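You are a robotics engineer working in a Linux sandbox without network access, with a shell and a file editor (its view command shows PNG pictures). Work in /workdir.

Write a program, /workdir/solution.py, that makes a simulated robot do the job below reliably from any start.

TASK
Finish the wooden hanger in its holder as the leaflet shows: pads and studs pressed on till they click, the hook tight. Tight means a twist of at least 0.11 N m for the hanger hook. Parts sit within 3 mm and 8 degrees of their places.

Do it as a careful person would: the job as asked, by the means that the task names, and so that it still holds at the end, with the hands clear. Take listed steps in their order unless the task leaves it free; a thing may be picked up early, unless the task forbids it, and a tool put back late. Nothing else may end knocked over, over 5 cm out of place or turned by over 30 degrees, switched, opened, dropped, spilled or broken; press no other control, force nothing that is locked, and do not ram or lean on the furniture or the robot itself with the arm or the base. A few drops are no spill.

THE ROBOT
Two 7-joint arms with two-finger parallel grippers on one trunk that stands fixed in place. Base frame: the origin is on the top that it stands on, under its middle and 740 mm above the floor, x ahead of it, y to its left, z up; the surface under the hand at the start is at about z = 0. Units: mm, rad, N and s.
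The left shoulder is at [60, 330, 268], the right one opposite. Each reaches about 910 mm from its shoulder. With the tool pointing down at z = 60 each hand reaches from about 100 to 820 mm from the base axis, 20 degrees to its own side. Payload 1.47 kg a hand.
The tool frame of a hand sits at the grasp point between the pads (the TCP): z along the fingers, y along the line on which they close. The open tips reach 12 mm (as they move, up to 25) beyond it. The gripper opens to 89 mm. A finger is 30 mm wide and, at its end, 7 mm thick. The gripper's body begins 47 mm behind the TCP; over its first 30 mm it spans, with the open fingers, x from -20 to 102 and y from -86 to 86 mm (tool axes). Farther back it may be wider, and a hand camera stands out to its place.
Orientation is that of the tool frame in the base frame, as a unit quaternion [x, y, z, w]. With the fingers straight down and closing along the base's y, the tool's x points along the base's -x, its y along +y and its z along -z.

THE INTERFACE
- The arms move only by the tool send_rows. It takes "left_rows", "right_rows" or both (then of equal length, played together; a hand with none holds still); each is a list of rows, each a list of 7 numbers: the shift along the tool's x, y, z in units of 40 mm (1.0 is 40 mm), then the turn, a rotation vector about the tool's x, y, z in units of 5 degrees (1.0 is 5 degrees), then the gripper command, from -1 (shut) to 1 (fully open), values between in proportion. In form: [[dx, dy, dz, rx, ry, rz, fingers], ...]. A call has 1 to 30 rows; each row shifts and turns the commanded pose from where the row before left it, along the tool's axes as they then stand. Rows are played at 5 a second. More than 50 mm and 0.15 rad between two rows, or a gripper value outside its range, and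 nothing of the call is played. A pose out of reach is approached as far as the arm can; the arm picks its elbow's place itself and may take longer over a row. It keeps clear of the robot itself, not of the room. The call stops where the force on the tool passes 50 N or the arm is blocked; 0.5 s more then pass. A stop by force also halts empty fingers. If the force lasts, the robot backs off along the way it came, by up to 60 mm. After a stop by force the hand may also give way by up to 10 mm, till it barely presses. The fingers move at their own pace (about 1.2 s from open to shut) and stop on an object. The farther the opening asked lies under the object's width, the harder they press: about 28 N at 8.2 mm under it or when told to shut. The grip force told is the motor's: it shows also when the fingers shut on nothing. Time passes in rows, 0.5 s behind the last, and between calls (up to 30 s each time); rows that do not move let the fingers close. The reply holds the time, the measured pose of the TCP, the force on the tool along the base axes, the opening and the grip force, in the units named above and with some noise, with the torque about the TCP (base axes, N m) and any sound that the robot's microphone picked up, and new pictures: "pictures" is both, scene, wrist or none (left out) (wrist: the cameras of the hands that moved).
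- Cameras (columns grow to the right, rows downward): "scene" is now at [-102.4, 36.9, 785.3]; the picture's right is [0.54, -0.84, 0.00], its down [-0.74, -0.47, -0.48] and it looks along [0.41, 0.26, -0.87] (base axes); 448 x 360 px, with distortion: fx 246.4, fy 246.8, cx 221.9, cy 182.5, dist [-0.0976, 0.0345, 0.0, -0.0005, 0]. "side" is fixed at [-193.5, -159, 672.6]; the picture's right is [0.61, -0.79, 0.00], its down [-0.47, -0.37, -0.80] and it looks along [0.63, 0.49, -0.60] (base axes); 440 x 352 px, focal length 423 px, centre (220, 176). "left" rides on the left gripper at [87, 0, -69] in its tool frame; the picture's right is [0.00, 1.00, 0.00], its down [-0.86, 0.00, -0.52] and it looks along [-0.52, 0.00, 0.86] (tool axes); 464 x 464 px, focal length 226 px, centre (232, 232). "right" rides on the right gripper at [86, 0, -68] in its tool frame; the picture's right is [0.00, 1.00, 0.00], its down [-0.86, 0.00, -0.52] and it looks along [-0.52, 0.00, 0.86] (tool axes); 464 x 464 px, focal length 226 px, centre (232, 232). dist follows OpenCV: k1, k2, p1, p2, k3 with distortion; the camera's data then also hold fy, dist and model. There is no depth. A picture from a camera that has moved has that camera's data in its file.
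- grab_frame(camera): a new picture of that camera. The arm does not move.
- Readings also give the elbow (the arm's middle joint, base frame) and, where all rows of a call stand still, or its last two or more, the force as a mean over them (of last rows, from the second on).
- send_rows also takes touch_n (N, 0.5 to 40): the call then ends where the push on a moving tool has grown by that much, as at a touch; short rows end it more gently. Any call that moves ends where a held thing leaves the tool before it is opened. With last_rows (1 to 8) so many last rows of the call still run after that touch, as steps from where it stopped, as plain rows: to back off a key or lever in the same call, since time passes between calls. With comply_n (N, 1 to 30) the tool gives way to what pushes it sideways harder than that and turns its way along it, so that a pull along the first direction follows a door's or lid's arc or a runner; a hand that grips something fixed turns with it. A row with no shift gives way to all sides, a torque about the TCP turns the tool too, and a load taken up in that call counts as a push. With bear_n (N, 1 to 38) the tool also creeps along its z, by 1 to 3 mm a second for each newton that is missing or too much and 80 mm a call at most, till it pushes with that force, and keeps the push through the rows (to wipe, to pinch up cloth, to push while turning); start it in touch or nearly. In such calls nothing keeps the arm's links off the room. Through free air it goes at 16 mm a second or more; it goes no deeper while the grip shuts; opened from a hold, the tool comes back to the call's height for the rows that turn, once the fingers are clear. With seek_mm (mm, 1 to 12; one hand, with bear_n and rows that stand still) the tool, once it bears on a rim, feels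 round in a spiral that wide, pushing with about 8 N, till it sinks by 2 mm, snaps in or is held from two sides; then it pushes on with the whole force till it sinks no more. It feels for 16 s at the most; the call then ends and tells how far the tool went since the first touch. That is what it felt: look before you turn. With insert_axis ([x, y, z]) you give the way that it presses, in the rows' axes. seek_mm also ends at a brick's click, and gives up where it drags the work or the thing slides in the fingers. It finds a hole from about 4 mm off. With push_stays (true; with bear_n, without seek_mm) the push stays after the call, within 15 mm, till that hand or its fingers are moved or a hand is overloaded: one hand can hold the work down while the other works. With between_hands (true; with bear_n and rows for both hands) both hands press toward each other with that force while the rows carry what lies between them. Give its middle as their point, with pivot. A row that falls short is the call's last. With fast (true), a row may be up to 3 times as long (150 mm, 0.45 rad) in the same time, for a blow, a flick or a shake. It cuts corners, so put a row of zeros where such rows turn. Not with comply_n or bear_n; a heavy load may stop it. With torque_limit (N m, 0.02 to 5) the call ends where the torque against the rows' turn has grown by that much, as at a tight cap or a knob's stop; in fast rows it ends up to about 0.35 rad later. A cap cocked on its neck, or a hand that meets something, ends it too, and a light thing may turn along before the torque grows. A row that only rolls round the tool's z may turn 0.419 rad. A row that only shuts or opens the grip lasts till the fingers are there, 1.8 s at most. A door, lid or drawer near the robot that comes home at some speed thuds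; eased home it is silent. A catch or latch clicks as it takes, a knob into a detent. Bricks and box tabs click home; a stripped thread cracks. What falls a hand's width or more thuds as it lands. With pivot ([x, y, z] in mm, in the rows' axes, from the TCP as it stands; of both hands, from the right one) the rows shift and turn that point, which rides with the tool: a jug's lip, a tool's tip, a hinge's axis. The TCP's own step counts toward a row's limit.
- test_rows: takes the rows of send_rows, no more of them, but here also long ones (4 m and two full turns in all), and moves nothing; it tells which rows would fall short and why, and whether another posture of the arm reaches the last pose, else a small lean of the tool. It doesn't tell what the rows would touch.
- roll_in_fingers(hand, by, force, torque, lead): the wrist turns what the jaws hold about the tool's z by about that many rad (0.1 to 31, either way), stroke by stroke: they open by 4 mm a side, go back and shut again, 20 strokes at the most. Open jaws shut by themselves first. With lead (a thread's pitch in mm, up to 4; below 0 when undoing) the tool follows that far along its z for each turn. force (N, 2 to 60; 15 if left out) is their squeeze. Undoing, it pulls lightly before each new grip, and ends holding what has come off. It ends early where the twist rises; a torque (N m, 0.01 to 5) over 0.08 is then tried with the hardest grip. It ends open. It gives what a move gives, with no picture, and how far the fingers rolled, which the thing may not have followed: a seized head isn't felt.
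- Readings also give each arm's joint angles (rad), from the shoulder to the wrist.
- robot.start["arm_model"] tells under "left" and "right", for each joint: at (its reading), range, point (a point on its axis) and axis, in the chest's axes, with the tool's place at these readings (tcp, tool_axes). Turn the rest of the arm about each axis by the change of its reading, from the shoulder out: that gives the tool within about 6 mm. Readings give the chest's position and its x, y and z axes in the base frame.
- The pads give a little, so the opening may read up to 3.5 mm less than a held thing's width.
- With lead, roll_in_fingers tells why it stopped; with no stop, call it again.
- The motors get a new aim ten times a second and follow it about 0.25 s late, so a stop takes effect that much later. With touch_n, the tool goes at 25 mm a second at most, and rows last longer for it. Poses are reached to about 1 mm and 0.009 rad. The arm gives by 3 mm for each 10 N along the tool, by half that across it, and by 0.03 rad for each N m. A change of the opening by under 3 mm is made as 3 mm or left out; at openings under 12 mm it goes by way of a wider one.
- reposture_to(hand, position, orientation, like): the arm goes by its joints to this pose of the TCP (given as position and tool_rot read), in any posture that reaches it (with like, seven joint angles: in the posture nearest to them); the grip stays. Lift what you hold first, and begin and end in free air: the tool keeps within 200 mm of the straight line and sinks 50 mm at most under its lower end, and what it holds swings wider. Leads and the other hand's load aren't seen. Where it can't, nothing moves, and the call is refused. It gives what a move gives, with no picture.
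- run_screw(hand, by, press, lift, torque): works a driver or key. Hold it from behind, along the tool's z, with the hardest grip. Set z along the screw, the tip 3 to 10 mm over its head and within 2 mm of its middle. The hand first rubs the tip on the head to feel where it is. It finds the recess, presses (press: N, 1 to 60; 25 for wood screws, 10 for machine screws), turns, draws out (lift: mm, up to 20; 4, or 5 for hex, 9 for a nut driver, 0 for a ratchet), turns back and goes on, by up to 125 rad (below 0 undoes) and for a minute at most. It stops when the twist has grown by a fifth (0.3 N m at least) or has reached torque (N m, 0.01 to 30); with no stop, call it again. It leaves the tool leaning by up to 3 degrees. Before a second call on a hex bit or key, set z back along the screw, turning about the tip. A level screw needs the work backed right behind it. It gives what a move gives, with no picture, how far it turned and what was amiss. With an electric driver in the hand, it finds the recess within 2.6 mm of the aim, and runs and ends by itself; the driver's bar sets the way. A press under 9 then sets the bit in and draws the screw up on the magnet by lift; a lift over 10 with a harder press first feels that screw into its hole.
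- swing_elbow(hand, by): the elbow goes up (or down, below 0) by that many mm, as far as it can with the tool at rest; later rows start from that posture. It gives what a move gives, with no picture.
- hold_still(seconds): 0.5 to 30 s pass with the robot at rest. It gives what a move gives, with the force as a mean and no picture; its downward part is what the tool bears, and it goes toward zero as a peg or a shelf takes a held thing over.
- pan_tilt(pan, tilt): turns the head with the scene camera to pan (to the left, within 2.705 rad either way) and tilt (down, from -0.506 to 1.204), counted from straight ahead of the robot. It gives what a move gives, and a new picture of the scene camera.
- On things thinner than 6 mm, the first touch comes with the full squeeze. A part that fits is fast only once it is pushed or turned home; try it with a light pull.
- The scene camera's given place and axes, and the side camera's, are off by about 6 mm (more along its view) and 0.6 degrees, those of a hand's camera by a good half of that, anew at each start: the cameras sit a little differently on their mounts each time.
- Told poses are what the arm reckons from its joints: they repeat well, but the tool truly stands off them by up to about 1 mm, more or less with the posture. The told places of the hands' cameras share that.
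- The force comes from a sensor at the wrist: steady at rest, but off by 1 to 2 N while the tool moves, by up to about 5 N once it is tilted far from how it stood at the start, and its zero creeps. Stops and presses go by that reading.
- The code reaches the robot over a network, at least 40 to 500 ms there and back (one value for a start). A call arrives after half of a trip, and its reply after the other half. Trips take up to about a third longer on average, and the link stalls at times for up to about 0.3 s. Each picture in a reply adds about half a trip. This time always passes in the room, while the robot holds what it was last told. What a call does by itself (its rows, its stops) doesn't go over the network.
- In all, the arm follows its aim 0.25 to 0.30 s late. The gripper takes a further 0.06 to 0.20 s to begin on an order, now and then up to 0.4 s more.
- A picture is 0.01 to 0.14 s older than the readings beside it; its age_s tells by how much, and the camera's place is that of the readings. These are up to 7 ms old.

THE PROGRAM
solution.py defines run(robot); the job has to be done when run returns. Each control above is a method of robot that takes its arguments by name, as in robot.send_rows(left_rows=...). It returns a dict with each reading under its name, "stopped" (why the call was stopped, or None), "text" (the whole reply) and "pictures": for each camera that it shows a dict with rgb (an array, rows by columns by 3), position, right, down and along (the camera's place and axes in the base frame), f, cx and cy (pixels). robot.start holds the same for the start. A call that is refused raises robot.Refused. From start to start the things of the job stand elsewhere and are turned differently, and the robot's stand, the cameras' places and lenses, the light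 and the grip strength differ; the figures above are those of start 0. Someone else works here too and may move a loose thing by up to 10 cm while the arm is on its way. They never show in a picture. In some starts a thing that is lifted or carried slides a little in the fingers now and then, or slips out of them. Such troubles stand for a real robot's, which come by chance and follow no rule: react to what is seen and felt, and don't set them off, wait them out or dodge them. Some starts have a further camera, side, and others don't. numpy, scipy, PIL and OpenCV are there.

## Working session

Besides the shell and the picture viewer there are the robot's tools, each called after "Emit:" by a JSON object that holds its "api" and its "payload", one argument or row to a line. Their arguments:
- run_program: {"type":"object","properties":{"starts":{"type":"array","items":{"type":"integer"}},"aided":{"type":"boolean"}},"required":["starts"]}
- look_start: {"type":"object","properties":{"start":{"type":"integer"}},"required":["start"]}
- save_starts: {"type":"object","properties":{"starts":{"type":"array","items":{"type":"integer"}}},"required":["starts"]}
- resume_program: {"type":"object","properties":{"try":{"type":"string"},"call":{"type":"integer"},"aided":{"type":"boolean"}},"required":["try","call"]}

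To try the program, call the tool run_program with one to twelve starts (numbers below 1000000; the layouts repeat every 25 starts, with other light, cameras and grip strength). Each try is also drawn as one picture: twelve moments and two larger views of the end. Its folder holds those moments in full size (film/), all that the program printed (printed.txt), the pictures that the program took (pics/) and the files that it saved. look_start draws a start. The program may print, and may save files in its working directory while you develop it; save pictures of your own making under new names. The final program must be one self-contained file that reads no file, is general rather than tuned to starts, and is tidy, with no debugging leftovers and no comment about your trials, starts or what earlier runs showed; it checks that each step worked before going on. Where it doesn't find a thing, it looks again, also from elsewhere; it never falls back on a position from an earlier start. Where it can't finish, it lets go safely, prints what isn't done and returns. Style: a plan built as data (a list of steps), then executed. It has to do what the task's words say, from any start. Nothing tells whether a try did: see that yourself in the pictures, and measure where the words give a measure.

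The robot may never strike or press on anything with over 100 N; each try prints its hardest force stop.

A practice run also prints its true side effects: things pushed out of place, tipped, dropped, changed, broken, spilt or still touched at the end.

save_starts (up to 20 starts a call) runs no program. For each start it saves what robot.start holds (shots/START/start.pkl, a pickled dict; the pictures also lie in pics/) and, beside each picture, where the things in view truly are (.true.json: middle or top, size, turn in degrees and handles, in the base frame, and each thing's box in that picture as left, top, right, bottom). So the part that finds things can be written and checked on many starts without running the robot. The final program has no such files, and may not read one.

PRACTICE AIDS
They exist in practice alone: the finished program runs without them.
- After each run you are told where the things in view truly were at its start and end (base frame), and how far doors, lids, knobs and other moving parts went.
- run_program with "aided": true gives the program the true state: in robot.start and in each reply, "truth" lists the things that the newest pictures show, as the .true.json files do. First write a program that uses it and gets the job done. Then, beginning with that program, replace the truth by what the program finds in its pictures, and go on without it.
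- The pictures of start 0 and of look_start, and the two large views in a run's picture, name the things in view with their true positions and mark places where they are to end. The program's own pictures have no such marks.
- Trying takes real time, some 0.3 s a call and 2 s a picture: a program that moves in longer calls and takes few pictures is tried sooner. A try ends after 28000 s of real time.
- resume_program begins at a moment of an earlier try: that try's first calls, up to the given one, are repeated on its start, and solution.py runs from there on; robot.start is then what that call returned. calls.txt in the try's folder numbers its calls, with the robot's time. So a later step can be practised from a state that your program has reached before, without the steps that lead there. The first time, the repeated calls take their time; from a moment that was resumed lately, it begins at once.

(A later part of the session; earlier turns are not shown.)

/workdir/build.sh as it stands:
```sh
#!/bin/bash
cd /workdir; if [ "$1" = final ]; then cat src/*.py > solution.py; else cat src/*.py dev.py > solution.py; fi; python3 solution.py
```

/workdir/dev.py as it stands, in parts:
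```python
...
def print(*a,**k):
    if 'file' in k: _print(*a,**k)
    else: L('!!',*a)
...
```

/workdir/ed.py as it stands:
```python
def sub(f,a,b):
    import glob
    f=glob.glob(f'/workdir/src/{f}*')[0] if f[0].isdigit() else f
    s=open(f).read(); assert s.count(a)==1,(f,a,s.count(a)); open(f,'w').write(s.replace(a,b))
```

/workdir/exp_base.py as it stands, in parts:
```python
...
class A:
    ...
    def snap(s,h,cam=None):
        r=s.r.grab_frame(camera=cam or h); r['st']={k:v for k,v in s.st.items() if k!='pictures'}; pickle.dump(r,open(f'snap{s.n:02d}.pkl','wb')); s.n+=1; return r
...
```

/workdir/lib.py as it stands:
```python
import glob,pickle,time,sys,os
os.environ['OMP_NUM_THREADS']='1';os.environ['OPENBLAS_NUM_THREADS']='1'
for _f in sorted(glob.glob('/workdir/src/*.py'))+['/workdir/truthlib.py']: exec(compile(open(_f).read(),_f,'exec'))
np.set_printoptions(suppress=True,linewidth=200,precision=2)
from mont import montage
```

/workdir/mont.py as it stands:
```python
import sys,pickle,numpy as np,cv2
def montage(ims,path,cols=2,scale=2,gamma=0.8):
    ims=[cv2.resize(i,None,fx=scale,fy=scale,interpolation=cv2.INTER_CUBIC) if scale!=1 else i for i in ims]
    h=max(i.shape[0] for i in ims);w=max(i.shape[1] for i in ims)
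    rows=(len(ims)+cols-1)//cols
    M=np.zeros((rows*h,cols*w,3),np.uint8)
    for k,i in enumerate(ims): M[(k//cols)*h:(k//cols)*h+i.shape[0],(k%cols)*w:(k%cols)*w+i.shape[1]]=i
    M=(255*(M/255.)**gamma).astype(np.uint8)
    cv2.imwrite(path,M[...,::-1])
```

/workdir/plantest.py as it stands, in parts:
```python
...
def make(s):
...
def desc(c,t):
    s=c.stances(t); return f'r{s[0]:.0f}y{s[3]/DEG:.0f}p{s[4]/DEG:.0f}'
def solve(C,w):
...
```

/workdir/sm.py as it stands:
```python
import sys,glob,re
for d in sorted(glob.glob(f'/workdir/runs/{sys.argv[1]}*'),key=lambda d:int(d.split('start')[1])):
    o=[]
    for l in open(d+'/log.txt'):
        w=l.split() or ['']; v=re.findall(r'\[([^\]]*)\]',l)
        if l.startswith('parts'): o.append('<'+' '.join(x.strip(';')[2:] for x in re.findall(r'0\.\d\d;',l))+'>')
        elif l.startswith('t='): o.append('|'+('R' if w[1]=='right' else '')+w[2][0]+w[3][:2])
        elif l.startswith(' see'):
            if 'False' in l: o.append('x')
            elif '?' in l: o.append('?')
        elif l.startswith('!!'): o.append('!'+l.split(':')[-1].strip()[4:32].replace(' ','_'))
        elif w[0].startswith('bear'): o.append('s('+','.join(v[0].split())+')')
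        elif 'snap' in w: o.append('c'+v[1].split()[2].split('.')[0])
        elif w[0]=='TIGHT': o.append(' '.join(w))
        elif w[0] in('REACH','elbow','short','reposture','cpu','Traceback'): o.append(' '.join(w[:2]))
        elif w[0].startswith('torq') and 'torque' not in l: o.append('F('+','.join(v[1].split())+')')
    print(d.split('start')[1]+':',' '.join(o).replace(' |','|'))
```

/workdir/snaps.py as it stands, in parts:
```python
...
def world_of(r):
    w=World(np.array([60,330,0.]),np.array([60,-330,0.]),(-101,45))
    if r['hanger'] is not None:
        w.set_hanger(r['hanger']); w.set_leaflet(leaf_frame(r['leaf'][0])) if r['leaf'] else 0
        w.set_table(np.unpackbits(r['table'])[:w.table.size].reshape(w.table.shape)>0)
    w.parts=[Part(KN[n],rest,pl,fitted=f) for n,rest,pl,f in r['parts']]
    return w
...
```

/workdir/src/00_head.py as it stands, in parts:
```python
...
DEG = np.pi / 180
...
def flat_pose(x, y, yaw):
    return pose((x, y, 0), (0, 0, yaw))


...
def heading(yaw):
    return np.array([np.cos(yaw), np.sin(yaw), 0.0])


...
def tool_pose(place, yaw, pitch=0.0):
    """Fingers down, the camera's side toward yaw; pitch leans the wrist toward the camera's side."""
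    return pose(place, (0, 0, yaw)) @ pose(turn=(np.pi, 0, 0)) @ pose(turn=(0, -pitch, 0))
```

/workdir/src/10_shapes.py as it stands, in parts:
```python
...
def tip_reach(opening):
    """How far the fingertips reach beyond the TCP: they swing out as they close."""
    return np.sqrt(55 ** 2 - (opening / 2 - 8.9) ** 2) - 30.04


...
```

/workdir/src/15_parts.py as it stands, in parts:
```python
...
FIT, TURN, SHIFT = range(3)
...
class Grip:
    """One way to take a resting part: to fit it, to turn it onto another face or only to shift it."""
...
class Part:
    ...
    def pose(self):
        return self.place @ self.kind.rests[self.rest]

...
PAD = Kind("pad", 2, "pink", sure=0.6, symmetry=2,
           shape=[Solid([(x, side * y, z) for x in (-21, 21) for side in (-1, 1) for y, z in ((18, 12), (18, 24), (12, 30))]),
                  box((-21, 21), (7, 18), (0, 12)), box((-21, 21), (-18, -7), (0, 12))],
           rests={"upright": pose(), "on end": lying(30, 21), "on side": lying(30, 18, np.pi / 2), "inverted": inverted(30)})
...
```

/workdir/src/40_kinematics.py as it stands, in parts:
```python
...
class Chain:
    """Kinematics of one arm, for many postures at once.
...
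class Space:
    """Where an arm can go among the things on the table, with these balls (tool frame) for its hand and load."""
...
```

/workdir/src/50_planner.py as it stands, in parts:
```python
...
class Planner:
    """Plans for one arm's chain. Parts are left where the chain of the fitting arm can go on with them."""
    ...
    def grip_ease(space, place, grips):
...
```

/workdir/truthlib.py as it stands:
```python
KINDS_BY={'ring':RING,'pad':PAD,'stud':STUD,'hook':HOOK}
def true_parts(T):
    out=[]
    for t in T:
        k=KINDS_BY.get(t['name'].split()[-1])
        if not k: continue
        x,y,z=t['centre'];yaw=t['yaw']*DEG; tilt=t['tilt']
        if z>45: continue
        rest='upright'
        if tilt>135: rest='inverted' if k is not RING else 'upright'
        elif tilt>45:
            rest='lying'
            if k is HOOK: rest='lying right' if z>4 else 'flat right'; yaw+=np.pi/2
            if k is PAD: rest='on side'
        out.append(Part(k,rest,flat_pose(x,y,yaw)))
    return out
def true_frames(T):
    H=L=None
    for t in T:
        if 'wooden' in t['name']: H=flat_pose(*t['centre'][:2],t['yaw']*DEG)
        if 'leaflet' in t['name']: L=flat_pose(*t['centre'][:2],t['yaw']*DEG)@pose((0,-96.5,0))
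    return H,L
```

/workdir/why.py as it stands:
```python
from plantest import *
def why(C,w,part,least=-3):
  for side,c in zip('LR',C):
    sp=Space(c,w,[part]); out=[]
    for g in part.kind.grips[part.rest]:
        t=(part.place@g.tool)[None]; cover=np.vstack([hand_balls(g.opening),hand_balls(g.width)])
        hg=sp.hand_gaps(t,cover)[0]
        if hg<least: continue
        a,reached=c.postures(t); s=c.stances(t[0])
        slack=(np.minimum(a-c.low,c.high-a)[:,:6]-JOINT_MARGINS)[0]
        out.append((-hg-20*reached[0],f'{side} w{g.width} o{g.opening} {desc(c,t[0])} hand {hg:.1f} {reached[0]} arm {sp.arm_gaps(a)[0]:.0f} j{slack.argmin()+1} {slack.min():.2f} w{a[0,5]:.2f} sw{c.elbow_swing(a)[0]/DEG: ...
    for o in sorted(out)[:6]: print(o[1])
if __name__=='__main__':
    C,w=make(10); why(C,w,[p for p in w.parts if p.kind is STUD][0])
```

```bash
cd /workdir && cat > t8.py <<'E'
from why import *
import lib
s0=pickle.load(open('shots/10/start.pkl','rb')); C=[Chain(s0['arm_model'][k],pose(s0['chest position'])) for k in('left','right')]
r=snap('030_start10',43); w=world_of(r); p=[p for p in w.parts if p.kind is PAD and not p.fitted][0]
why(C,w,p,-1)
G=[];I=[]
for yaw0,width,length in ((0,36,42),(90,42,36),(180,36,42),(270,42,36)):
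  for skew in range(-36,37,6):
    span=round(width*np.cos(skew*DEG)+length*abs(np.sin(skew*DEG)))
    for pitch in np.r_[-72:73:6]*DEG:
      for off in (-18,-12,-6,0,6,12,18):
       for tips in (5,14):
        yaw=(yaw0+skew)*DEG; point=np.array([0,0,13.+tips])
        depth=13/(abs(np.sin(pitch))+np.cos(pitch)); aside=np.sign(pitch)*(15-depth)
        G.append(Grip(SHIFT,tool_pose(point+off*heading(yaw),yaw,pitch)@pose((-aside,0,depth-tip_reach(span))),span,span+8)); I.append((yaw0,skew,round(pitch/DEG),off,tips))
for c in C:
    e=Planner.grip_ease(Space(c,w,[p]),p.place,G); print((e>0).sum())
    for k in np.argsort(-e)[:14]: 
        if e[k]>0: print(I[k],desc(c,p.place@G[k].tool),e[k].round(2))
E
python3 t8.py
```

```text
L w50 o58 r123y-126p-58 hand -0.1 True arm 10 j4 0.41 w1.16 sw11 [-0.01]
L w44 o52 r119y-116p-58 hand -0.1 True arm 10 j4 0.35 w1.13 sw11 [-0.01]
L w44 o52 r119y-115p-52 hand -0.6 True arm 10 j4 0.27 w1.07 sw9 [-0.06]
L w50 o58 r122y-126p-52 hand -0.4 False arm 10 j4 0.33 w1.10 sw9 [-0.04]
L w36 o44 r115y-105p-58 hand -0.5 False arm 10 j4 0.30 w1.14 sw5 [-0.05]
R w50 o58 r753y-164p-58 hand -0.1 False arm 10 j4 0.54 w2.06 sw8 [-0.01]
R w44 o52 r752y-152p-58 hand -0.1 False arm 10 j4 0.52 w2.04 sw5 [-0.01]
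R w50 o58 r751y-164p-52 hand -0.4 False arm 10 j4 0.58 w1.99 sw8 [-0.04]
R w36 o44 r750y-141p-58 hand -0.5 False arm 10 j2 0.60 w1.95 sw4 [-0.05]
R w44 o52 r751y-152p-52 hand -0.6 False arm 10 j2 0.61 w1.95 sw3 [-0.06]
109
(180, -24, -60, -18, 14) r126y-129p-60 0.41
(0, -30, 48, 18, 14) r127y47p48 0.4
(180, -30, -48, -18, 14) r127y-133p-48 0.4
(180, -12, -72, -18, 14) r123y-119p-72 0.39
(180, -18, -66, -18, 14) r125y-124p-66 0.39
(180, -18, -72, -18, 14) r125y-124p-72 0.38
(0, -36, 30, 18, 14) r125y43p30 0.38
(0, -36, 30, 18, 5) r125y43p30 0.38
(180, -12, -66, -18, 5) r123y-119p-66 0.34
(0, -30, 42, 18, 14) r126y48p42 0.34
(180, -30, -42, -18, 5) r126y-132p-42 0.34
(0, -30, 42, 18, 5) r126y48p42 0.34
(180, -30, -42, -18, 14) r126y-132p-42 0.34
(180, -24, -54, -18, 5) r126y-128p-54 0.33
0
```

```bash
cd /workdir && python3 - <<'E'
from ed import sub
sub('15','span - width + 3, 5, (0, -12, 12))','span - width + 3, 5, (0, -11, 11, -16, 16))')
E
./build.sh; cat > pert.py <<'E'
from plantest import *
rng=np.random.default_rng(int(sys.argv[1]))
for s in range(25):
    for k in range(3):
        C,w=make(s)
        for p in w.parts: p.place=p.place@flat_pose(*rng.normal(0,(1,1,2.5*DEG)))
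        log=solve(C,w)
        if any('NO' in l for l in log): print(s,[l for l in log if 'NO' in l],flush=True)
print('done')
E
export OMP_NUM_THREADS=1 OPENBLAS_NUM_THREADS=1; (python3 pert.py 1 > p1.txt 2>&1 &  python3 pert.py 2 > p2.txt 2>&1; wait); cat p1.txt p2.txt
```

```text
done
done
```

Emit:
{"api": "run_program", "payload": {
  "starts": [25,26,27,28,29,30,31,32,33,34,35,36],
  "aided": true
}}

```text
start 25: the program ran to its end; ended at 1545 s after 771 calls; force stops 0; side effects: none; picture: runs/031_start25/film.png
truly, at the start (base frame, mm): size ring middle [333.0, 132.0, 8.0], turned -180.0 degrees; shoulder pad middle [246.0, 373.0, 15.0], turned -76.0 degrees; strap stud middle [205.0, 100.0, 8.0], turned 107.0 degrees; shoulder pad middle [333.0, 385.0, 15.0], turned -147.0 degrees; strap stud middle [294.0, 221.0, 8.0], turned -5.0 degrees; hanger hook middle [382.0, 224.0, 7.0], turned 137.0 degrees; small wooden hanger middle [448.0, 189.0, 75.0], turned -104.0 degrees; hanger leaflet middle [611.0, 125.0, 133.0], turned -111.0 degrees
truly, at the end (base frame, mm): size ring middle [448.0, 189.0, 118.0], turned -39.0 degrees; shoulder pad middle [417.0, 69.0, 53.0], turned -104.0 degrees; strap stud middle [431.0, 125.0, 91.0], turned -115.0 degrees; shoulder pad middle [479.0, 310.0, 53.0], turned -105.0 degrees; strap stud middle [465.0, 254.0, 91.0], turned 108.0 degrees; hanger hook middle [448.0, 189.0, 167.0], turned -106.0 degrees; small blue t-shirt middle [330.0, -326.0, 24.0], its own corners (two of the hem, then the upper outer ends) [[319.0, -301.0, 2.0], [289.0, -247.0, 3.0], [311.0, -244.0, 4.0], [374.0, -383.0, 1.0]], the middle of its top edge [366.0, -212.0, 2.0], 26% lying open; folded orange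 t-shirt middle [221.0, -651.0, 30.0], turned -103.0 degrees; folded white t-shirt middle [226.0, -659.0, 10.0], turned -105.0 degrees

start 26: the program ran to its end; ended at 1003 s after 554 calls; force stops 0; side effects: none; picture: runs/031_start26/film.png
truly, at the start (base frame, mm): size ring middle [311.0, 345.0, 8.0], turned 152.0 degrees; shoulder pad middle [193.0, 341.0, 15.0], turned -162.0 degrees; strap stud middle [269.0, 209.0, 8.0], turned -39.0 degrees; shoulder pad middle [208.0, 153.0, 15.0], turned 105.0 degrees; strap stud middle [318.0, 131.0, 8.0], turned 123.0 degrees; hanger hook middle [363.0, 299.0, 7.0], turned 167.0 degrees; small wooden hanger middle [418.0, 242.0, 75.0], turned -99.0 degrees; hanger leaflet middle [603.0, 222.0, 133.0], turned -96.0 degrees; small blue t-shirt middle [350.0, -283.0, 24.0], its own corners (two of the hem, then the upper outer ends) [[336.0, -258.0, 2.0], [301.0, -208.0, 3.0], [323.0, -202.0, 4.0], [398.0, -335.0, 1.0]], the middle of its top edge [375.0, -165.0, 2.0], 26% lying open
truly, at the end (base frame, mm): size ring middle [418.0, 242.0, 118.0], turned 58.0 degrees; shoulder pad middle [437.0, 364.0, 53.0], turned -99.0 degrees; strap stud middle [428.0, 308.0, 91.0], turned 166.0 degrees; shoulder pad middle [399.0, 119.0, 53.0], turned 81.0 degrees; strap stud middle [407.0, 175.0, 91.0], turned 77.0 degrees; hanger hook middle [418.0, 241.0, 167.0], turned -97.0 degrees; small blue t-shirt middle [350.0, -283.0, 24.0], its own corners (two of the hem, then the upper outer ends) [[336.0, -258.0, 2.0], [301.0, -208.0, 3.0], [323.0, -202.0, 4.0], [398.0, -335.0, 1.0]], the middle of its top edge [375.0, -165.0, 2.0], 26% lying open; folded orange t-shirt middle [272.0,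 -617.0, 30.0], turned -97.0 degrees; folded white t-shirt middle [278.0, -624.0, 10.0], turned -100.0 degrees

start 27: the program ran to its end; ended at 1280 s after 665 calls; force stops 0; side effects: none; picture: runs/031_start27/film.png
truly, at the start (base frame, mm): size ring middle [248.0, 516.0, 8.0], turned 63.0 degrees; shoulder pad middle [329.0, 240.0, 15.0], turned -118.0 degrees; strap stud middle [318.0, 51.0, 8.0], turned 163.0 degrees; shoulder pad middle [274.0, 334.0, 15.0], turned -175.0 degrees; strap stud middle [381.0, 356.0, 8.0], turned -8.0 degrees; hanger hook middle [238.0, 245.0, 7.0], turned -122.0 degrees; small wooden hanger middle [438.0, 290.0, 75.0], turned -104.0 degrees; hanger leaflet middle [599.0, 153.0, 133.0], turned -106.0 degrees; small blue t-shirt middle [322.0, -226.0, 24.0], its own corners (two of the hem, then the upper outer ends) [[311.0, -200.0, 2.0], [281.0, -147.0, 3.0], [303.0, -143.0, 4.0], [366.0, -282.0, 1.0]], the middle of its top edge [358.0, -111.0, 2.0], 26% lying open
truly, at the end (base frame, mm): size ring middle [438.0, 290.0, 118.0], turned -53.0 degrees; shoulder pad middle [407.0, 170.0, 53.0], turned 76.0 degrees; strap stud middle [422.0, 225.0, 91.0], turned -26.0 degrees; shoulder pad middle [468.0, 411.0, 53.0], turned -104.0 degrees; strap stud middle [454.0, 355.0, 91.0], turned 105.0 degrees; hanger hook middle [438.0, 290.0, 167.0], turned -105.0 degrees; folded orange t-shirt middle [214.0, -552.0, 30.0], turned -103.0 degrees; folded white t-shirt middle [220.0, -559.0, 10.0], turned -105.0 degrees; small blue t-shirt middle [322.0, -226.0, 24.0], its own corners (two of the hem, then the upper outer ends) [[311.0, -200.0, 2.0], [281.0, -147.0, 3.0], [303.0, -143.0, 4.0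], [366.0, -282.0, 1.0]], the middle of its top edge [358.0, -111.0, 2.0], 26% lying open

start 28: the program ran to its end; ended at 1064 s after 533 calls; force stops 0; side effects: none; picture: runs/031_start28/film.png
truly, at the start (base frame, mm): size ring middle [373.0, 156.0, 8.0], turned 67.0 degrees; shoulder pad middle [349.0, 316.0, 15.0], turned -119.0 degrees; strap stud middle [279.0, 244.0, 8.0], turned 35.0 degrees; shoulder pad middle [189.0, 236.0, 15.0], turned 9.0 degrees; strap stud middle [280.0, 303.0, 8.0], turned -91.0 degrees; hanger hook middle [443.0, 372.0, 41.0], turned 112.0 degrees; hanger leaflet middle [663.0, 170.0, 133.0], turned -105.0 degrees; small wooden hanger middle [466.0, 259.0, 75.0], turned -102.0 degrees; small blue t-shirt middle [370.0, -261.0, 24.0], its own corners (two of the hem, then the upper outer ends) [[358.0, -236.0, 2.0], [326.0, -184.0, 3.0], [348.0, -180.0, 4.0], [416.0, -316.0, 1.0]], the middle of its top edge [401.0, -146.0, 2.0], 26% lying open
truly, at the end (base frame, mm): size ring middle [466.0, 259.0, 118.0], turned 146.0 degrees; shoulder pad middle [492.0, 381.0, 53.0], turned -102.0 degrees; strap stud middle [453.0, 194.0, 91.0], turned -13.0 degrees; shoulder pad middle [441.0, 138.0, 53.0], turned -102.0 degrees; strap stud middle [480.0, 325.0, 91.0], turned 19.0 degrees; hanger hook middle [467.0, 259.0, 167.0], turned -102.0 degrees; folded orange t-shirt middle [274.0, -591.0, 30.0], turned -100.0 degrees; small blue t-shirt middle [370.0, -261.0, 24.0], its own corners (two of the hem, then the upper outer ends) [[358.0, -236.0, 2.0], [326.0, -184.0, 3.0], [348.0, -180.0, 4.0], [416.0, -316.0, 1.0]], the middle of its top edge [401.0, -146.0, 2.0], 26% lying open; folded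 white t-shirt middle [280.0, -599.0, 10.0], turned -103.0 degrees

start 29: the program ran to its end; ended at 949 s after 485 calls; force stops 0; side effects: none; picture: runs/031_start29/film.png
truly, at the start (base frame, mm): size ring middle [228.0, 480.0, 8.0], turned -55.0 degrees; shoulder pad middle [298.0, 326.0, 15.0], turned -144.0 degrees; strap stud middle [298.0, 433.0, 8.0], turned 20.0 degrees; shoulder pad middle [391.0, 144.0, 15.0], turned 45.0 degrees; strap stud middle [288.0, 152.0, 8.0], turned -31.0 degrees; hanger hook middle [269.0, 588.0, 7.0], turned 95.0 degrees; small blue t-shirt middle [404.0, -133.0, 24.0], its own corners (two of the hem, then the upper outer ends) [[388.0, -110.0, 2.0], [349.0, -63.0, 3.0], [371.0, -56.0, 4.0], [457.0, -182.0, 1.0]], the middle of its top edge [419.0, -15.0, 2.0], 26% lying open
truly, at the end (base frame, mm): size ring middle [429.0, 395.0, 118.0], turned -169.0 degrees; shoulder pad middle [438.0, 519.0, 53.0], turned -94.0 degrees; strap stud middle [434.0, 462.0, 91.0], turned 162.0 degrees; shoulder pad middle [420.0, 272.0, 53.0], turned -94.0 degrees; strap stud middle [424.0, 329.0, 91.0], turned -62.0 degrees; hanger hook middle [429.0, 395.0, 167.0], turned -93.0 degrees; folded orange t-shirt middle [354.0, -473.0, 30.0], turned -93.0 degrees; folded white t-shirt middle [360.0, -480.0, 10.0], turned -95.0 degrees; small blue t-shirt middle [404.0, -133.0, 24.0], its own corners (two of the hem, then the upper outer ends) [[388.0, -110.0, 2.0], [349.0, -63.0, 3.0], [371.0, -56.0, 4.0], [457.0, -182.0, 1.0]], the middle of its top edge [419.0, -15.0, 2.0], 26% lying open; cedar block middle [137.0, -673.0, 9.0], turned -102.0 degrees

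start 30: the program ran to its end; ended at 1059 s after 497 calls; force stops 0; side effects: none; picture: runs/031_start30/film.png
truly, at the start (base frame, mm): size ring middle [309.0, 401.0, 8.0], turned 20.0 degrees; shoulder pad middle [292.0, 155.0, 15.0], turned -75.0 degrees; strap stud middle [237.0, 80.0, 8.0], turned -147.0 degrees; shoulder pad middle [255.0, 279.0, 15.0], turned -141.0 degrees; strap stud middle [207.0, 527.0, 8.0], turned 169.0 degrees; hanger hook middle [381.0, 362.0, 7.0], turned -27.0 degrees; small wooden hanger middle [417.0, 271.0, 75.0], turned -104.0 degrees; hanger leaflet middle [586.0, 217.0, 133.0], turned -100.0 degrees; small blue t-shirt middle [296.0, -244.0, 24.0], its own corners (two of the hem, then the upper outer ends) [[284.0, -218.0, 2.0], [255.0, -165.0, 3.0], [277.0, -161.0, 4.0], [339.0, -301.0, 1.0]], the middle of its top edge [332.0, -130.0, 2.0], 26% lying open
truly, at the end (base frame, mm): size ring middle [417.0, 272.0, 118.0], turned -84.0 degrees; shoulder pad middle [385.0, 151.0, 53.0], turned -104.0 degrees; strap stud middle [400.0, 207.0, 91.0], turned -145.0 degrees; shoulder pad middle [448.0, 391.0, 53.0], turned -105.0 degrees; strap stud middle [434.0, 336.0, 91.0], turned 155.0 degrees; hanger hook middle [417.0, 271.0, 167.0], turned -103.0 degrees; small blue t-shirt middle [296.0, -244.0, 24.0], its own corners (two of the hem, then the upper outer ends) [[284.0, -218.0, 2.0], [255.0, -165.0, 3.0], [277.0, -161.0, 4.0], [339.0, -301.0, 1.0]], the middle of its top edge [332.0, -130.0, 2.0], 26% lying open; folded orange t-shirt middle [184.0, -568.0, 30.0], turned -103.0 degrees; folded white t-shirt middle [189.0, -576.0, 10.0], turned -106.0 degrees

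start 31: the program ran to its end; ended at 984 s after 484 calls; force stops 0; side effects: none; picture: runs/031_start31/film.png
truly, at the start (base frame, mm): size ring middle [357.0, 301.0, 8.0], turned 165.0 degrees; shoulder pad middle [307.0, 686.0, 15.0], turned -161.0 degrees; strap stud middle [151.0, 605.0, 8.0], turned 130.0 degrees; shoulder pad middle [381.0, 245.0, 15.0], turned 112.0 degrees; strap stud middle [211.0, 641.0, 8.0], turned 96.0 degrees; hanger hook middle [363.0, 537.0, 7.0], turned -178.0 degrees; small blue t-shirt middle [417.0, -29.0, 24.0], its own corners (two of the hem, then the upper outer ends) [[401.0, -6.0, 2.0], [360.0, 39.0, 3.0], [381.0, 48.0, 4.0], [472.0, -75.0, 1.0]], the middle of its top edge [427.0, 91.0, 2.0], 26% lying open
truly, at the end (base frame, mm): size ring middle [421.0, 501.0, 118.0], turned -107.0 degrees; shoulder pad middle [424.0, 625.0, 53.0], turned -92.0 degrees; strap stud middle [418.0, 434.0, 91.0], turned -27.0 degrees; shoulder pad middle [416.0, 377.0, 53.0], turned -92.0 degrees; strap stud middle [422.0, 568.0, 91.0], turned 51.0 degrees; hanger hook middle [420.0, 501.0, 167.0], turned -90.0 degrees; folded orange t-shirt middle [381.0, -370.0, 30.0], turned -90.0 degrees; folded white t-shirt middle [388.0, -376.0, 10.0], turned -93.0 degrees; cedar block middle [172.0, -579.0, 9.0], turned -99.0 degrees; wool soap middle [62.0, -576.0, 10.0], turned -85.0 degrees

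start 32: the program ran to its end; ended at 1073 s after 556 calls; force stops 0; side effects: none; picture: runs/031_start32/film.png
truly, at the start (base frame, mm): size ring middle [280.0, 299.0, 8.0], turned 162.0 degrees; shoulder pad middle [211.0, 188.0, 15.0], turned -2.0 degrees; strap stud middle [417.0, 252.0, 8.0], turned -122.0 degrees; shoulder pad middle [231.0, 316.0, 15.0], turned -2.0 degrees; strap stud middle [363.0, 52.0, 8.0], turned 34.0 degrees; hanger hook middle [332.0, 439.0, 7.0], turned -27.0 degrees; hanger leaflet middle [610.0, 101.0, 133.0], turned -112.0 degrees; small wooden hanger middle [467.0, 259.0, 75.0], turned -102.0 degrees; small blue t-shirt middle [367.0, -261.0, 24.0], its own corners (two of the hem, then the upper outer ends) [[354.0, -235.0, 2.0], [323.0, -183.0, 3.0], [345.0, -179.0, 4.0], [412.0, -316.0, 1.0]], the middle of its top edge [399.0, -145.0, 2.0], 26% lying open
truly, at the end (base frame, mm): size ring middle [467.0, 258.0, 118.0], turned 83.0 degrees; shoulder pad middle [440.0, 137.0, 53.0], turned -103.0 degrees; strap stud middle [482.0, 324.0, 91.0], turned 58.0 degrees; shoulder pad middle [494.0, 379.0, 53.0], turned 77.0 degrees; strap stud middle [453.0, 193.0, 91.0], turned -68.0 degrees; hanger hook middle [467.0, 258.0, 167.0], turned -102.0 degrees; folded orange t-shirt middle [268.0, -589.0, 30.0], turned -101.0 degrees; small blue t-shirt middle [367.0, -261.0, 24.0], its own corners (two of the hem, then the upper outer ends) [[354.0, -235.0, 2.0], [323.0, -183.0, 3.0], [345.0, -179.0, 4.0], [412.0, -316.0, 1.0]], the middle of its top edge [399.0, -145.0, 2.0], 26% lying open; folded white t-shirt middle [273.0, -597.0, 10.0], turned -104.0 degrees

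start 33: the program ran to its end; ended at 949 s after 516 calls; force stops 0; side effects: none; picture: runs/031_start33/film.png
truly, at the start (base frame, mm): size ring middle [333.0, 240.0, 8.0], turned -45.0 degrees; shoulder pad middle [358.0, 358.0, 15.0], turned -30.0 degrees; strap stud middle [238.0, 377.0, 8.0], turned -76.0 degrees; shoulder pad middle [254.0, 227.0, 15.0], turned 138.0 degrees; strap stud middle [236.0, 85.0, 8.0], turned -44.0 degrees; hanger hook middle [415.0, 447.0, 7.0], turned 46.0 degrees; small wooden hanger middle [424.0, 228.0, 75.0], turned -104.0 degrees; hanger leaflet middle [601.0, 180.0, 133.0], turned -92.0 degrees
truly, at the end (base frame, mm): size ring middle [423.0, 228.0, 118.0], turned -28.0 degrees; shoulder pad middle [454.0, 348.0, 53.0], turned -105.0 degrees; strap stud middle [440.0, 293.0, 91.0], turned -5.0 degrees; shoulder pad middle [393.0, 108.0, 53.0], turned 76.0 degrees; strap stud middle [407.0, 163.0, 91.0], turned -63.0 degrees; hanger hook middle [424.0, 228.0, 167.0], turned -104.0 degrees; small blue t-shirt middle [306.0, -288.0, 24.0], its own corners (two of the hem, then the upper outer ends) [[294.0, -263.0, 2.0], [264.0, -209.0, 3.0], [287.0, -206.0, 4.0], [349.0, -345.0, 1.0]], the middle of its top edge [342.0, -174.0, 2.0], 26% lying open; folded orange t-shirt middle [196.0, -613.0, 30.0], turned -103.0 degrees; folded white t-shirt middle [201.0, -621.0, 10.0], turned -105.0 degrees

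start 34: the program ran to its end; ended at 1185 s after 585 calls; force stops 0; side effects: none; picture: runs/031_start34/film.png
truly, at the start (base frame, mm): size ring middle [252.0, 451.0, 8.0], turned 138.0 degrees; shoulder pad middle [227.0, 328.0, 15.0], turned 7.0 degrees; strap stud middle [201.0, 398.0, 8.0], turned -20.0 degrees; shoulder pad middle [149.0, 295.0, 15.0], turned -86.0 degrees; strap stud middle [236.0, 177.0, 8.0], turned -74.0 degrees; hanger hook middle [163.0, 548.0, 7.0], turned -129.0 degrees; folded orange t-shirt middle [384.0, -463.0, 30.0], turned -85.0 degrees; folded white t-shirt middle [391.0, -469.0, 10.0], turned -88.0 degrees; small blue t-shirt middle [391.0, -120.0, 24.0], its own corners (two of the hem, then the upper outer ends) [[373.0, -99.0, 2.0], [328.0, -57.0, 3.0], [349.0, -47.0, 4.0], [450.0, -161.0, 1.0]], the middle of its top edge [391.0, 0.0, 2.0], 26% lying open
truly, at the end (base frame, mm): size ring middle [350.0, 407.0, 118.0], turned 98.0 degrees; shoulder pad middle [343.0, 531.0, 53.0], turned 93.0 degrees; strap stud middle [346.0, 474.0, 91.0], turned 116.0 degrees; shoulder pad middle [356.0, 283.0, 53.0], turned -87.0 degrees; strap stud middle [353.0, 340.0, 91.0], turned -42.0 degrees; hanger hook middle [350.0, 407.0, 167.0], turned -86.0 degrees; folded orange t-shirt middle [384.0, -463.0, 30.0], turned -85.0 degrees; cedar block middle [193.0, -689.0, 9.0], turned -95.0 degrees; small blue t-shirt middle [391.0, -120.0, 24.0], its own corners (two of the hem, then the upper outer ends) [[373.0, -99.0, 2.0], [328.0, -57.0, 3.0], [349.0, -47.0, 4.0], [450.0, -161.0, 1.0]], the middle of its top edge [391.0, 0.0, 2.0], 26% lying open

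start 35: the program ran to its end; ended at 3106 s after 1388 calls; force stops 1, the hardest at 60 N; side effects: hg hook on the floor; picture: runs/031_start35/film.png
truly, at the start (base frame, mm): size ring middle [35.0, 553.0, 8.0], turned -137.0 degrees; shoulder pad middle [5.0, 470.0, 15.0], turned -92.0 degrees; strap stud middle [219.0, 350.0, 8.0], turned 42.0 degrees; shoulder pad middle [150.0, 399.0, 15.0], turned -57.0 degrees; strap stud middle [219.0, 202.0, 8.0], turned -154.0 degrees; hanger hook middle [100.0, 625.0, 2.0], turned 1.0 degrees; small blue t-shirt middle [388.0, -74.0, 24.0], its own corners (two of the hem, then the upper outer ends) [[365.0, -57.0, 2.0], [314.0, -25.0, 3.0], [331.0, -11.0, 4.0], [453.0, -103.0, 1.0]], the middle of its top edge [364.0, 43.0, 2.0], 26% lying open
truly, at the end (base frame, mm): size ring middle [247.0, 435.0, 118.0], turned -125.0 degrees; shoulder pad middle [276.0, 314.0, 53.0], turned -76.0 degrees; strap stud middle [262.0, 370.0, 91.0], turned 56.0 degrees; shoulder pad middle [214.0, 555.0, 53.0], turned 104.0 degrees; strap stud middle [229.0, 500.0, 91.0], turned 80.0 degrees; hanger hook middle [469.0, 533.0, -733.0], turned -139.0 degrees; folded orange t-shirt middle [447.0, -412.0, 30.0], turned -74.0 degrees; folded white t-shirt middle [455.0, -417.0, 10.0], turned -77.0 degrees; cedar block middle [303.0, -670.0, 9.0], turned -84.0 degrees; wool soap middle [197.0, -698.0, 10.0], turned -70.0 degrees

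start 36: the program ran to its end; ended at 1434 s after 750 calls; force stops 0; side effects: none; picture: runs/031_start36/film.png
truly, at the start (base frame, mm): size ring middle [392.0, 345.0, 8.0], turned 76.0 degrees; shoulder pad middle [439.0, 27.0, 15.0], turned -16.0 degrees; strap stud middle [367.0, 83.0, 8.0], turned 69.0 degrees; shoulder pad middle [175.0, 122.0, 15.0], turned 129.0 degrees; strap stud middle [284.0, 154.0, 8.0], turned 89.0 degrees; hanger hook middle [318.0, 346.0, 7.0], turned -146.0 degrees; small wooden hanger middle [460.0, 233.0, 75.0], turned -101.0 degrees; hanger leaflet middle [634.0, 92.0, 133.0], turned -105.0 degrees
truly, at the end (base frame, mm): size ring middle [460.0, 233.0, 118.0], turned -121.0 degrees; shoulder pad middle [484.0, 354.0, 53.0], turned -101.0 degrees; strap stud middle [447.0, 167.0, 91.0], turned -34.0 degrees; shoulder pad middle [436.0, 111.0, 53.0], turned 79.0 degrees; strap stud middle [473.0, 298.0, 91.0], turned 131.0 degrees; hanger hook middle [460.0, 233.0, 167.0], turned -101.0 degrees; small blue t-shirt middle [371.0, -288.0, 24.0], its own corners (two of the hem, then the upper outer ends) [[358.0, -264.0, 2.0], [325.0, -212.0, 3.0], [347.0, -207.0, 4.0], [417.0, -343.0, 1.0]], the middle of its top edge [400.0, -172.0, 2.0], 26% lying open; folded orange t-shirt middle [279.0, -619.0, 30.0], turned -100.0 degrees; folded white t-shirt middle [285.0, -627.0, 10.0], turned -102.0 degrees
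```

```bash
cd /workdir && python3 sm.py 031 | sed 's/ s([^)]*)/ s/g'
```

```text
25: <95 94 83 91 89 78>|Sst !fingers_closed_to_0.0_mm_on_ x x|Sst|Tst|Fst s c15|Tst|Fst !stud_has_turned_in_the_finge|Fst c16|Fpa s c15|Spa|Fpa s c21|Fsi !part_slipped_out_of_the_fing x x|Tsi !part_slipped_out_of_the_fing x x|Ssi !part_slipped_out_of_the_fing x x|Tsi|Fsi !part_slipped_out_of_the_fing x x ?|Fsi s|Sho|Tho !part_slipped_out_of_the_fing|Sho reposture left|Tho|Fho s TIGHT True 0.2 -2.7 !he_hanger_is_finished. cpu 119
26: <95 94 86 91 90 78>|Sst|Tst|Fst c17|Sst !fingers_closed_to_0.0_mm_on_ x x|Tst|Fst s c23|Spa|Fpa s c24|Fpa s c30|Fsi s|Sho|Tho elbow 61>59 elbow 58>57 elbow 56>19 reposture left|Fho TIGHT True 0.23 0.5 !he_hanger_is_finished. cpu 122
27: <94 94 82 92 90 77>|Sst|Tst|Fst s c28|Sst|Tst|Fst s|Spa|Fpa s c29|Fpa c29|Fsi|Sho|Tho elbow 84>83 elbow 71>14 !part_slipped_out_of_the_fing x reposture left x|Tho !hook_does_not_lie_as_it_seem|Tho|Fho !hook_stopped_33.4_mm_above_h !part_slipped_out_of_the_fing x|Sho|Tho|Fho s TIGHT True 0.28 -2.1 !he_hanger_is_finished. cpu 150
28: <95 94 83 93 88 73>|Tst|Fst s c31|Sst|Tst|Fst s c24|Fpa c23|Spa|Fpa s c30|Fsi s|Fho !part_slipped_out_of_the_fing|Sho|Tho|Fho TIGHT True 0.2 -1.4 !he_hanger_is_finished. cpu 107
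29: <95 94 85 92 92 80>|Sst|Tst|Fst s c22|Sst|Tst|Fst s c22|Fpa s c24|Fpa s c22|Fsi s|Tho|Fho F(0.6,3.4,0.6) F(1.1,2.1,-0.2) TIGHT True 0.29 0.2 !he_hanger_is_finished. cpu 96
30: <94 94 85 90 89 75>|Tst|Fst c17|Sst|Tst|Fst s c21|Spa|Fpa c29|Fpa s c15|Fsi s|Sho|Tho|Fho s TIGHT True 0.24 0.4 !he_hanger_is_finished. cpu 120
31: <95 94 86 91 90 73>|Sst|Tst|Fst c29|Tst|Fst c23|Fpa s c28|Fpa s c19|Fsi|Sho|Tho|Fho TIGHT True 0.26 0.3 reposture left !he_hanger_is_finished. cpu 121
32: <94 93 86 92 91 81>|Sst|Tst|Fst c14|Sst|Tst|Fst s c16|Spa|Fpa c28|Spa|Fpa s c16|Fsi s|Sho|Tho|Fho TIGHT True 0.23 -0.3 !he_hanger_is_finished. cpu 122
33: <95 94 83 93 90 76>|Sst|Tst|Fst s c19|Sst|Tst|Fst c22|Fpa s c22|Fpa s c17|Fsi|Sho|Tho|Fho TIGHT True 0.22 -0.9 !he_hanger_is_finished. cpu 98
34: <94 77 85 91 89 80>|Sst|Tst|Fst c30|Sst|Tst|Fst s c23|Spa|Fpa s c23|Spa REACH r111b-20z88y12p30 REACH r111b-20z88y12p30 REACH r111b-20z88y12p30|Fpa c18 x x|Fsi s|Sho|Tho|Fho s TIGHT True 0.21 0.4 !he_hanger_is_finished. cpu 139
35: <94 94 73 91 90 84> reposture left|RSst reposture right reposture left|Tst !part_slipped_out_of_the_fing reposture left x x x x x x x !stud_is_not_where_it_was|Sst|Tst|Fst !stud_stopped_18.2_mm_above_h|Fst c19 <94 92 80 83 73> x|Tst !part_slipped_out_of_the_fing x x|Sst|Tst|Fst s c17|Spa short left short left short left short left short left short left short left short left reposture left|Fpa s c31|Spa|Fpa reposture left !part_slipped_out_of_the_fing x x x x !pad_is_not_where_it_was <87 75 78>|Spa|Tpa|Tpa|Fpa c20 reposture left|Fsi s|Sho !force_on_the_tool_passed_its|Sho !force_on_the_tool_changed_by|Sho !force_on_the_tool_changed_by|Sho !force_on_the_tool_changed_by|Sho !force_on_the_tool_changed_by|Sho !force_on_the_tool_changed_by x x x x !hook_is_not_where_it_was <> !d_no_hook_that_the_fingers_c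 <> !d_no_hook_that_the_fingers_c <50> x reposture left x x x !hook_is_not_where_it_was reposture left <> !d_no_hook_that_the_fingers_c <54> x x x x !hook_is_not_where_it_was <> !d_no_hook_that_the_fingers_c <> !d_no_hook_that_the_fingers_c <> !d_no_hook_that_the_fingers_c <> !d_no_hook_that_the_fingers_c !d_not_screw_the_hook_tight !w_the_hook_tight cpu 355
36: <94 92 86 93 91 76>|Tst|Fst !part_slipped_out_of_the_fing x x ?|Sst|Tst|Fst s c22|Tst|Fst s c16|Fpa s c25|Fpa !part_slipped_out_of_the_fing x x|Tpa|Tpa|Fpa s c18|Fsi !part_slipped_out_of_the_fing x x x x !size_ring_is_not_where_it_wa <89 84>|Ssi|Tsi|Fsi|Tho|Fho s F(-1.9,-1.1,-1.) TIGHT True 0.27 -1.1 !he_hanger_is_finished. cpu 137
```

```bash
cd /workdir && sed -n '/SHIFT hook/,$p' runs/031_start35/log.txt | cut -c1-170 | head -36; grep -A3 "SHIFT hook" runs/030_start10/log.txt | cut -c1-150
```

```text
t=1552.1 left SHIFT hook r264b81z25y-80p-0 w 12 30 -> r315b-32z34y2p-0 [345. 195.  60.]
 see [100, 101, 102] True hook flat right [ 98.8 625.7  90.8] 0.84  ([100.0, 625.0, 2.0], 1.0, 90)
    touc5 [ 99.3 590.7  25.2] F [-0.2  0.   1. ] o 30.0  
    [-432.4  -40.3   48.4] F [-5.8  2.2  0.7] o 10.6   the force on th
!! screw the hook tight: the arm did not get there (stopped in row 8 (left hand): the force on the tool passed its limit at 60 N (the readings are from after the stop); t
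 see [103, 104] True hook flat right [ 98.6 625.3  93.6] 0.8  ([98.0, 624.0, 2.0], 3.0, 90)
t=1613.1 left SHIFT hook r264b81z25y103p-0 w 12 30 -> r281b-37z34y-128p-0 [275. 195. 105.]
 see [103, 104, 105] True hook flat right [ 99.1 625.6  93.4] 0.82  ([98.0, 624.0, 2.0], 3.0, 90)
    touc12 [-430.3   -9.2   46.9] F [-1.5  1.   0.2] o 10.6  
!! screw the hook tight: the arm did not get there (stopped in row 9 (left hand): the force on the tool changed by as much as was asked; the commanded pose now lies on th
 see [106, 107] True hook flat right [ 99.7 626.4  89.8] 0.81  ([100.0, 625.0, 2.0], -1.0, 90)
t=1674.0 left SHIFT hook r266b80z25y-60p-0 w 12 30 -> r321b-31z34y21p-0 [345. 195.  60.]
 see [106, 107, 108] True hook flat right [ 99.3 625.9  89.5] 0.82  ([100.0, 625.0, 2.0], -1.0, 90)
    touc12 [-426.6  -52.3   47. ] F [-3.8  2.2 -0.1] o 10.6  
!! screw the hook tight: the arm did not get there (stopped in row 6 (left hand): the force on the tool changed by as much as was asked; the commanded pose now lies on th
 see [109, 110] True hook flat right [ 98.7 626.7  90.7] 0.82  ([100.0, 626.0, 2.0], 0.0, 90)
t=1727.5 left SHIFT hook r265b83z25y-102p-0 w 12 30 -> r308b-32z34y-18p-0 [345. 195.  60.]
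 see [109, 110, 111] True hook flat right [ 98.7 626.7  90.7] 0.84  ([100.0, 626.0, 2.0], 0.0, 90)
    touc5 [ 93.  592.7  25.2] F [-0.5 -0.4  1.2] o 28.9  
    touc12 [-431.1  -37.6   48.9] F [-1.5  3.3  0. ] o 10.6  
!! screw the hook tight: the arm did not get there (stopped in row 6 (left hand): the force on the tool changed by as much as was asked; the commanded pose now lies on th
 see [112, 113] True hook flat right [ 96.1 627.2  94.1] 0.81  ([97.0, 627.0, 2.0], 4.0, 90)
t=1787.8 left SHIFT hook r273b79z25y-30p-0 w 12 30 -> r327b-31z34y46p-0 [345. 195.  60.]
 see [112, 113, 114] True hook flat right [ 96.5 627.   93.1] 0.83  ([97.0, 627.0, 2.0], 4.0, 90)
    touc12 [-427.8  -60.4   46.4] F [-2.7 -1.1  0.1] o 10.6  
!! screw the hook tight: the arm did not get there (stopped in row 6 (left hand): the force on the tool changed by as much as was asked; the commanded pose now lies on th
 see [115, 116] True hook flat right [ 95.3 627.   94.8] 0.82  ([97.0, 627.0, 2.0], 4.0, 90)
t=1842.2 left SHIFT hook r268b85z25y-125p-0 w 12 30 -> r302b-31z34y-44p-0 [345. 195.  60.]
 see [115, 116, 117] True hook flat right [ 95.1 627.7  95.1] 0.84  ([97.0, 627.0, 2.0], 4.0, 90)
    touc12 [-428.7  -35.6   48.9] F [-0.3  0.6  0.3] o 10.6  
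!! screw the hook tight: the arm did not get there (stopped in row 6 (left hand): the force on the tool changed by as much as was asked; the commanded pose now lies on th
    [ 85.  596.9  80.7] F [-0.8  0.   0.6] o 31.5 thud, thud 
 see [118] False blind ([469.0, 533.0, -733.0], -139.0, 97)
 see [119] False blind ([469.0, 533.0, -733.0], -139.0, 97)
 see [119] False hook flat right [ 95.1 627.7  95.1] 0.84  ([469.0, 533.0, -733.0], -139.0, 97)
 see [120] False hook flat right [ 95.1 627.7  95.1] 0.84  ([469.0, 533.0, -733.0], -139.0, 97)
t=834.3 left SHIFT hook r262b81z25y-80p-0 w 12 30 -> r294b-35z34y20p-0 [310. 195.  75.]
 see [53, 54, 55] True hook flat right [ 98.6 624.2  90.3] 0.82  ([100.0, 625.0, 2.0], 1.0, 90)
 see [57] False blind ([312.0, 194.0, 7.0], -12.0, 97)
 see [56, 58] True hook lying right [312.2 195.4  76.1] 0.74  ([312.0, 194.0, 7.0], -12.0, 97)
```

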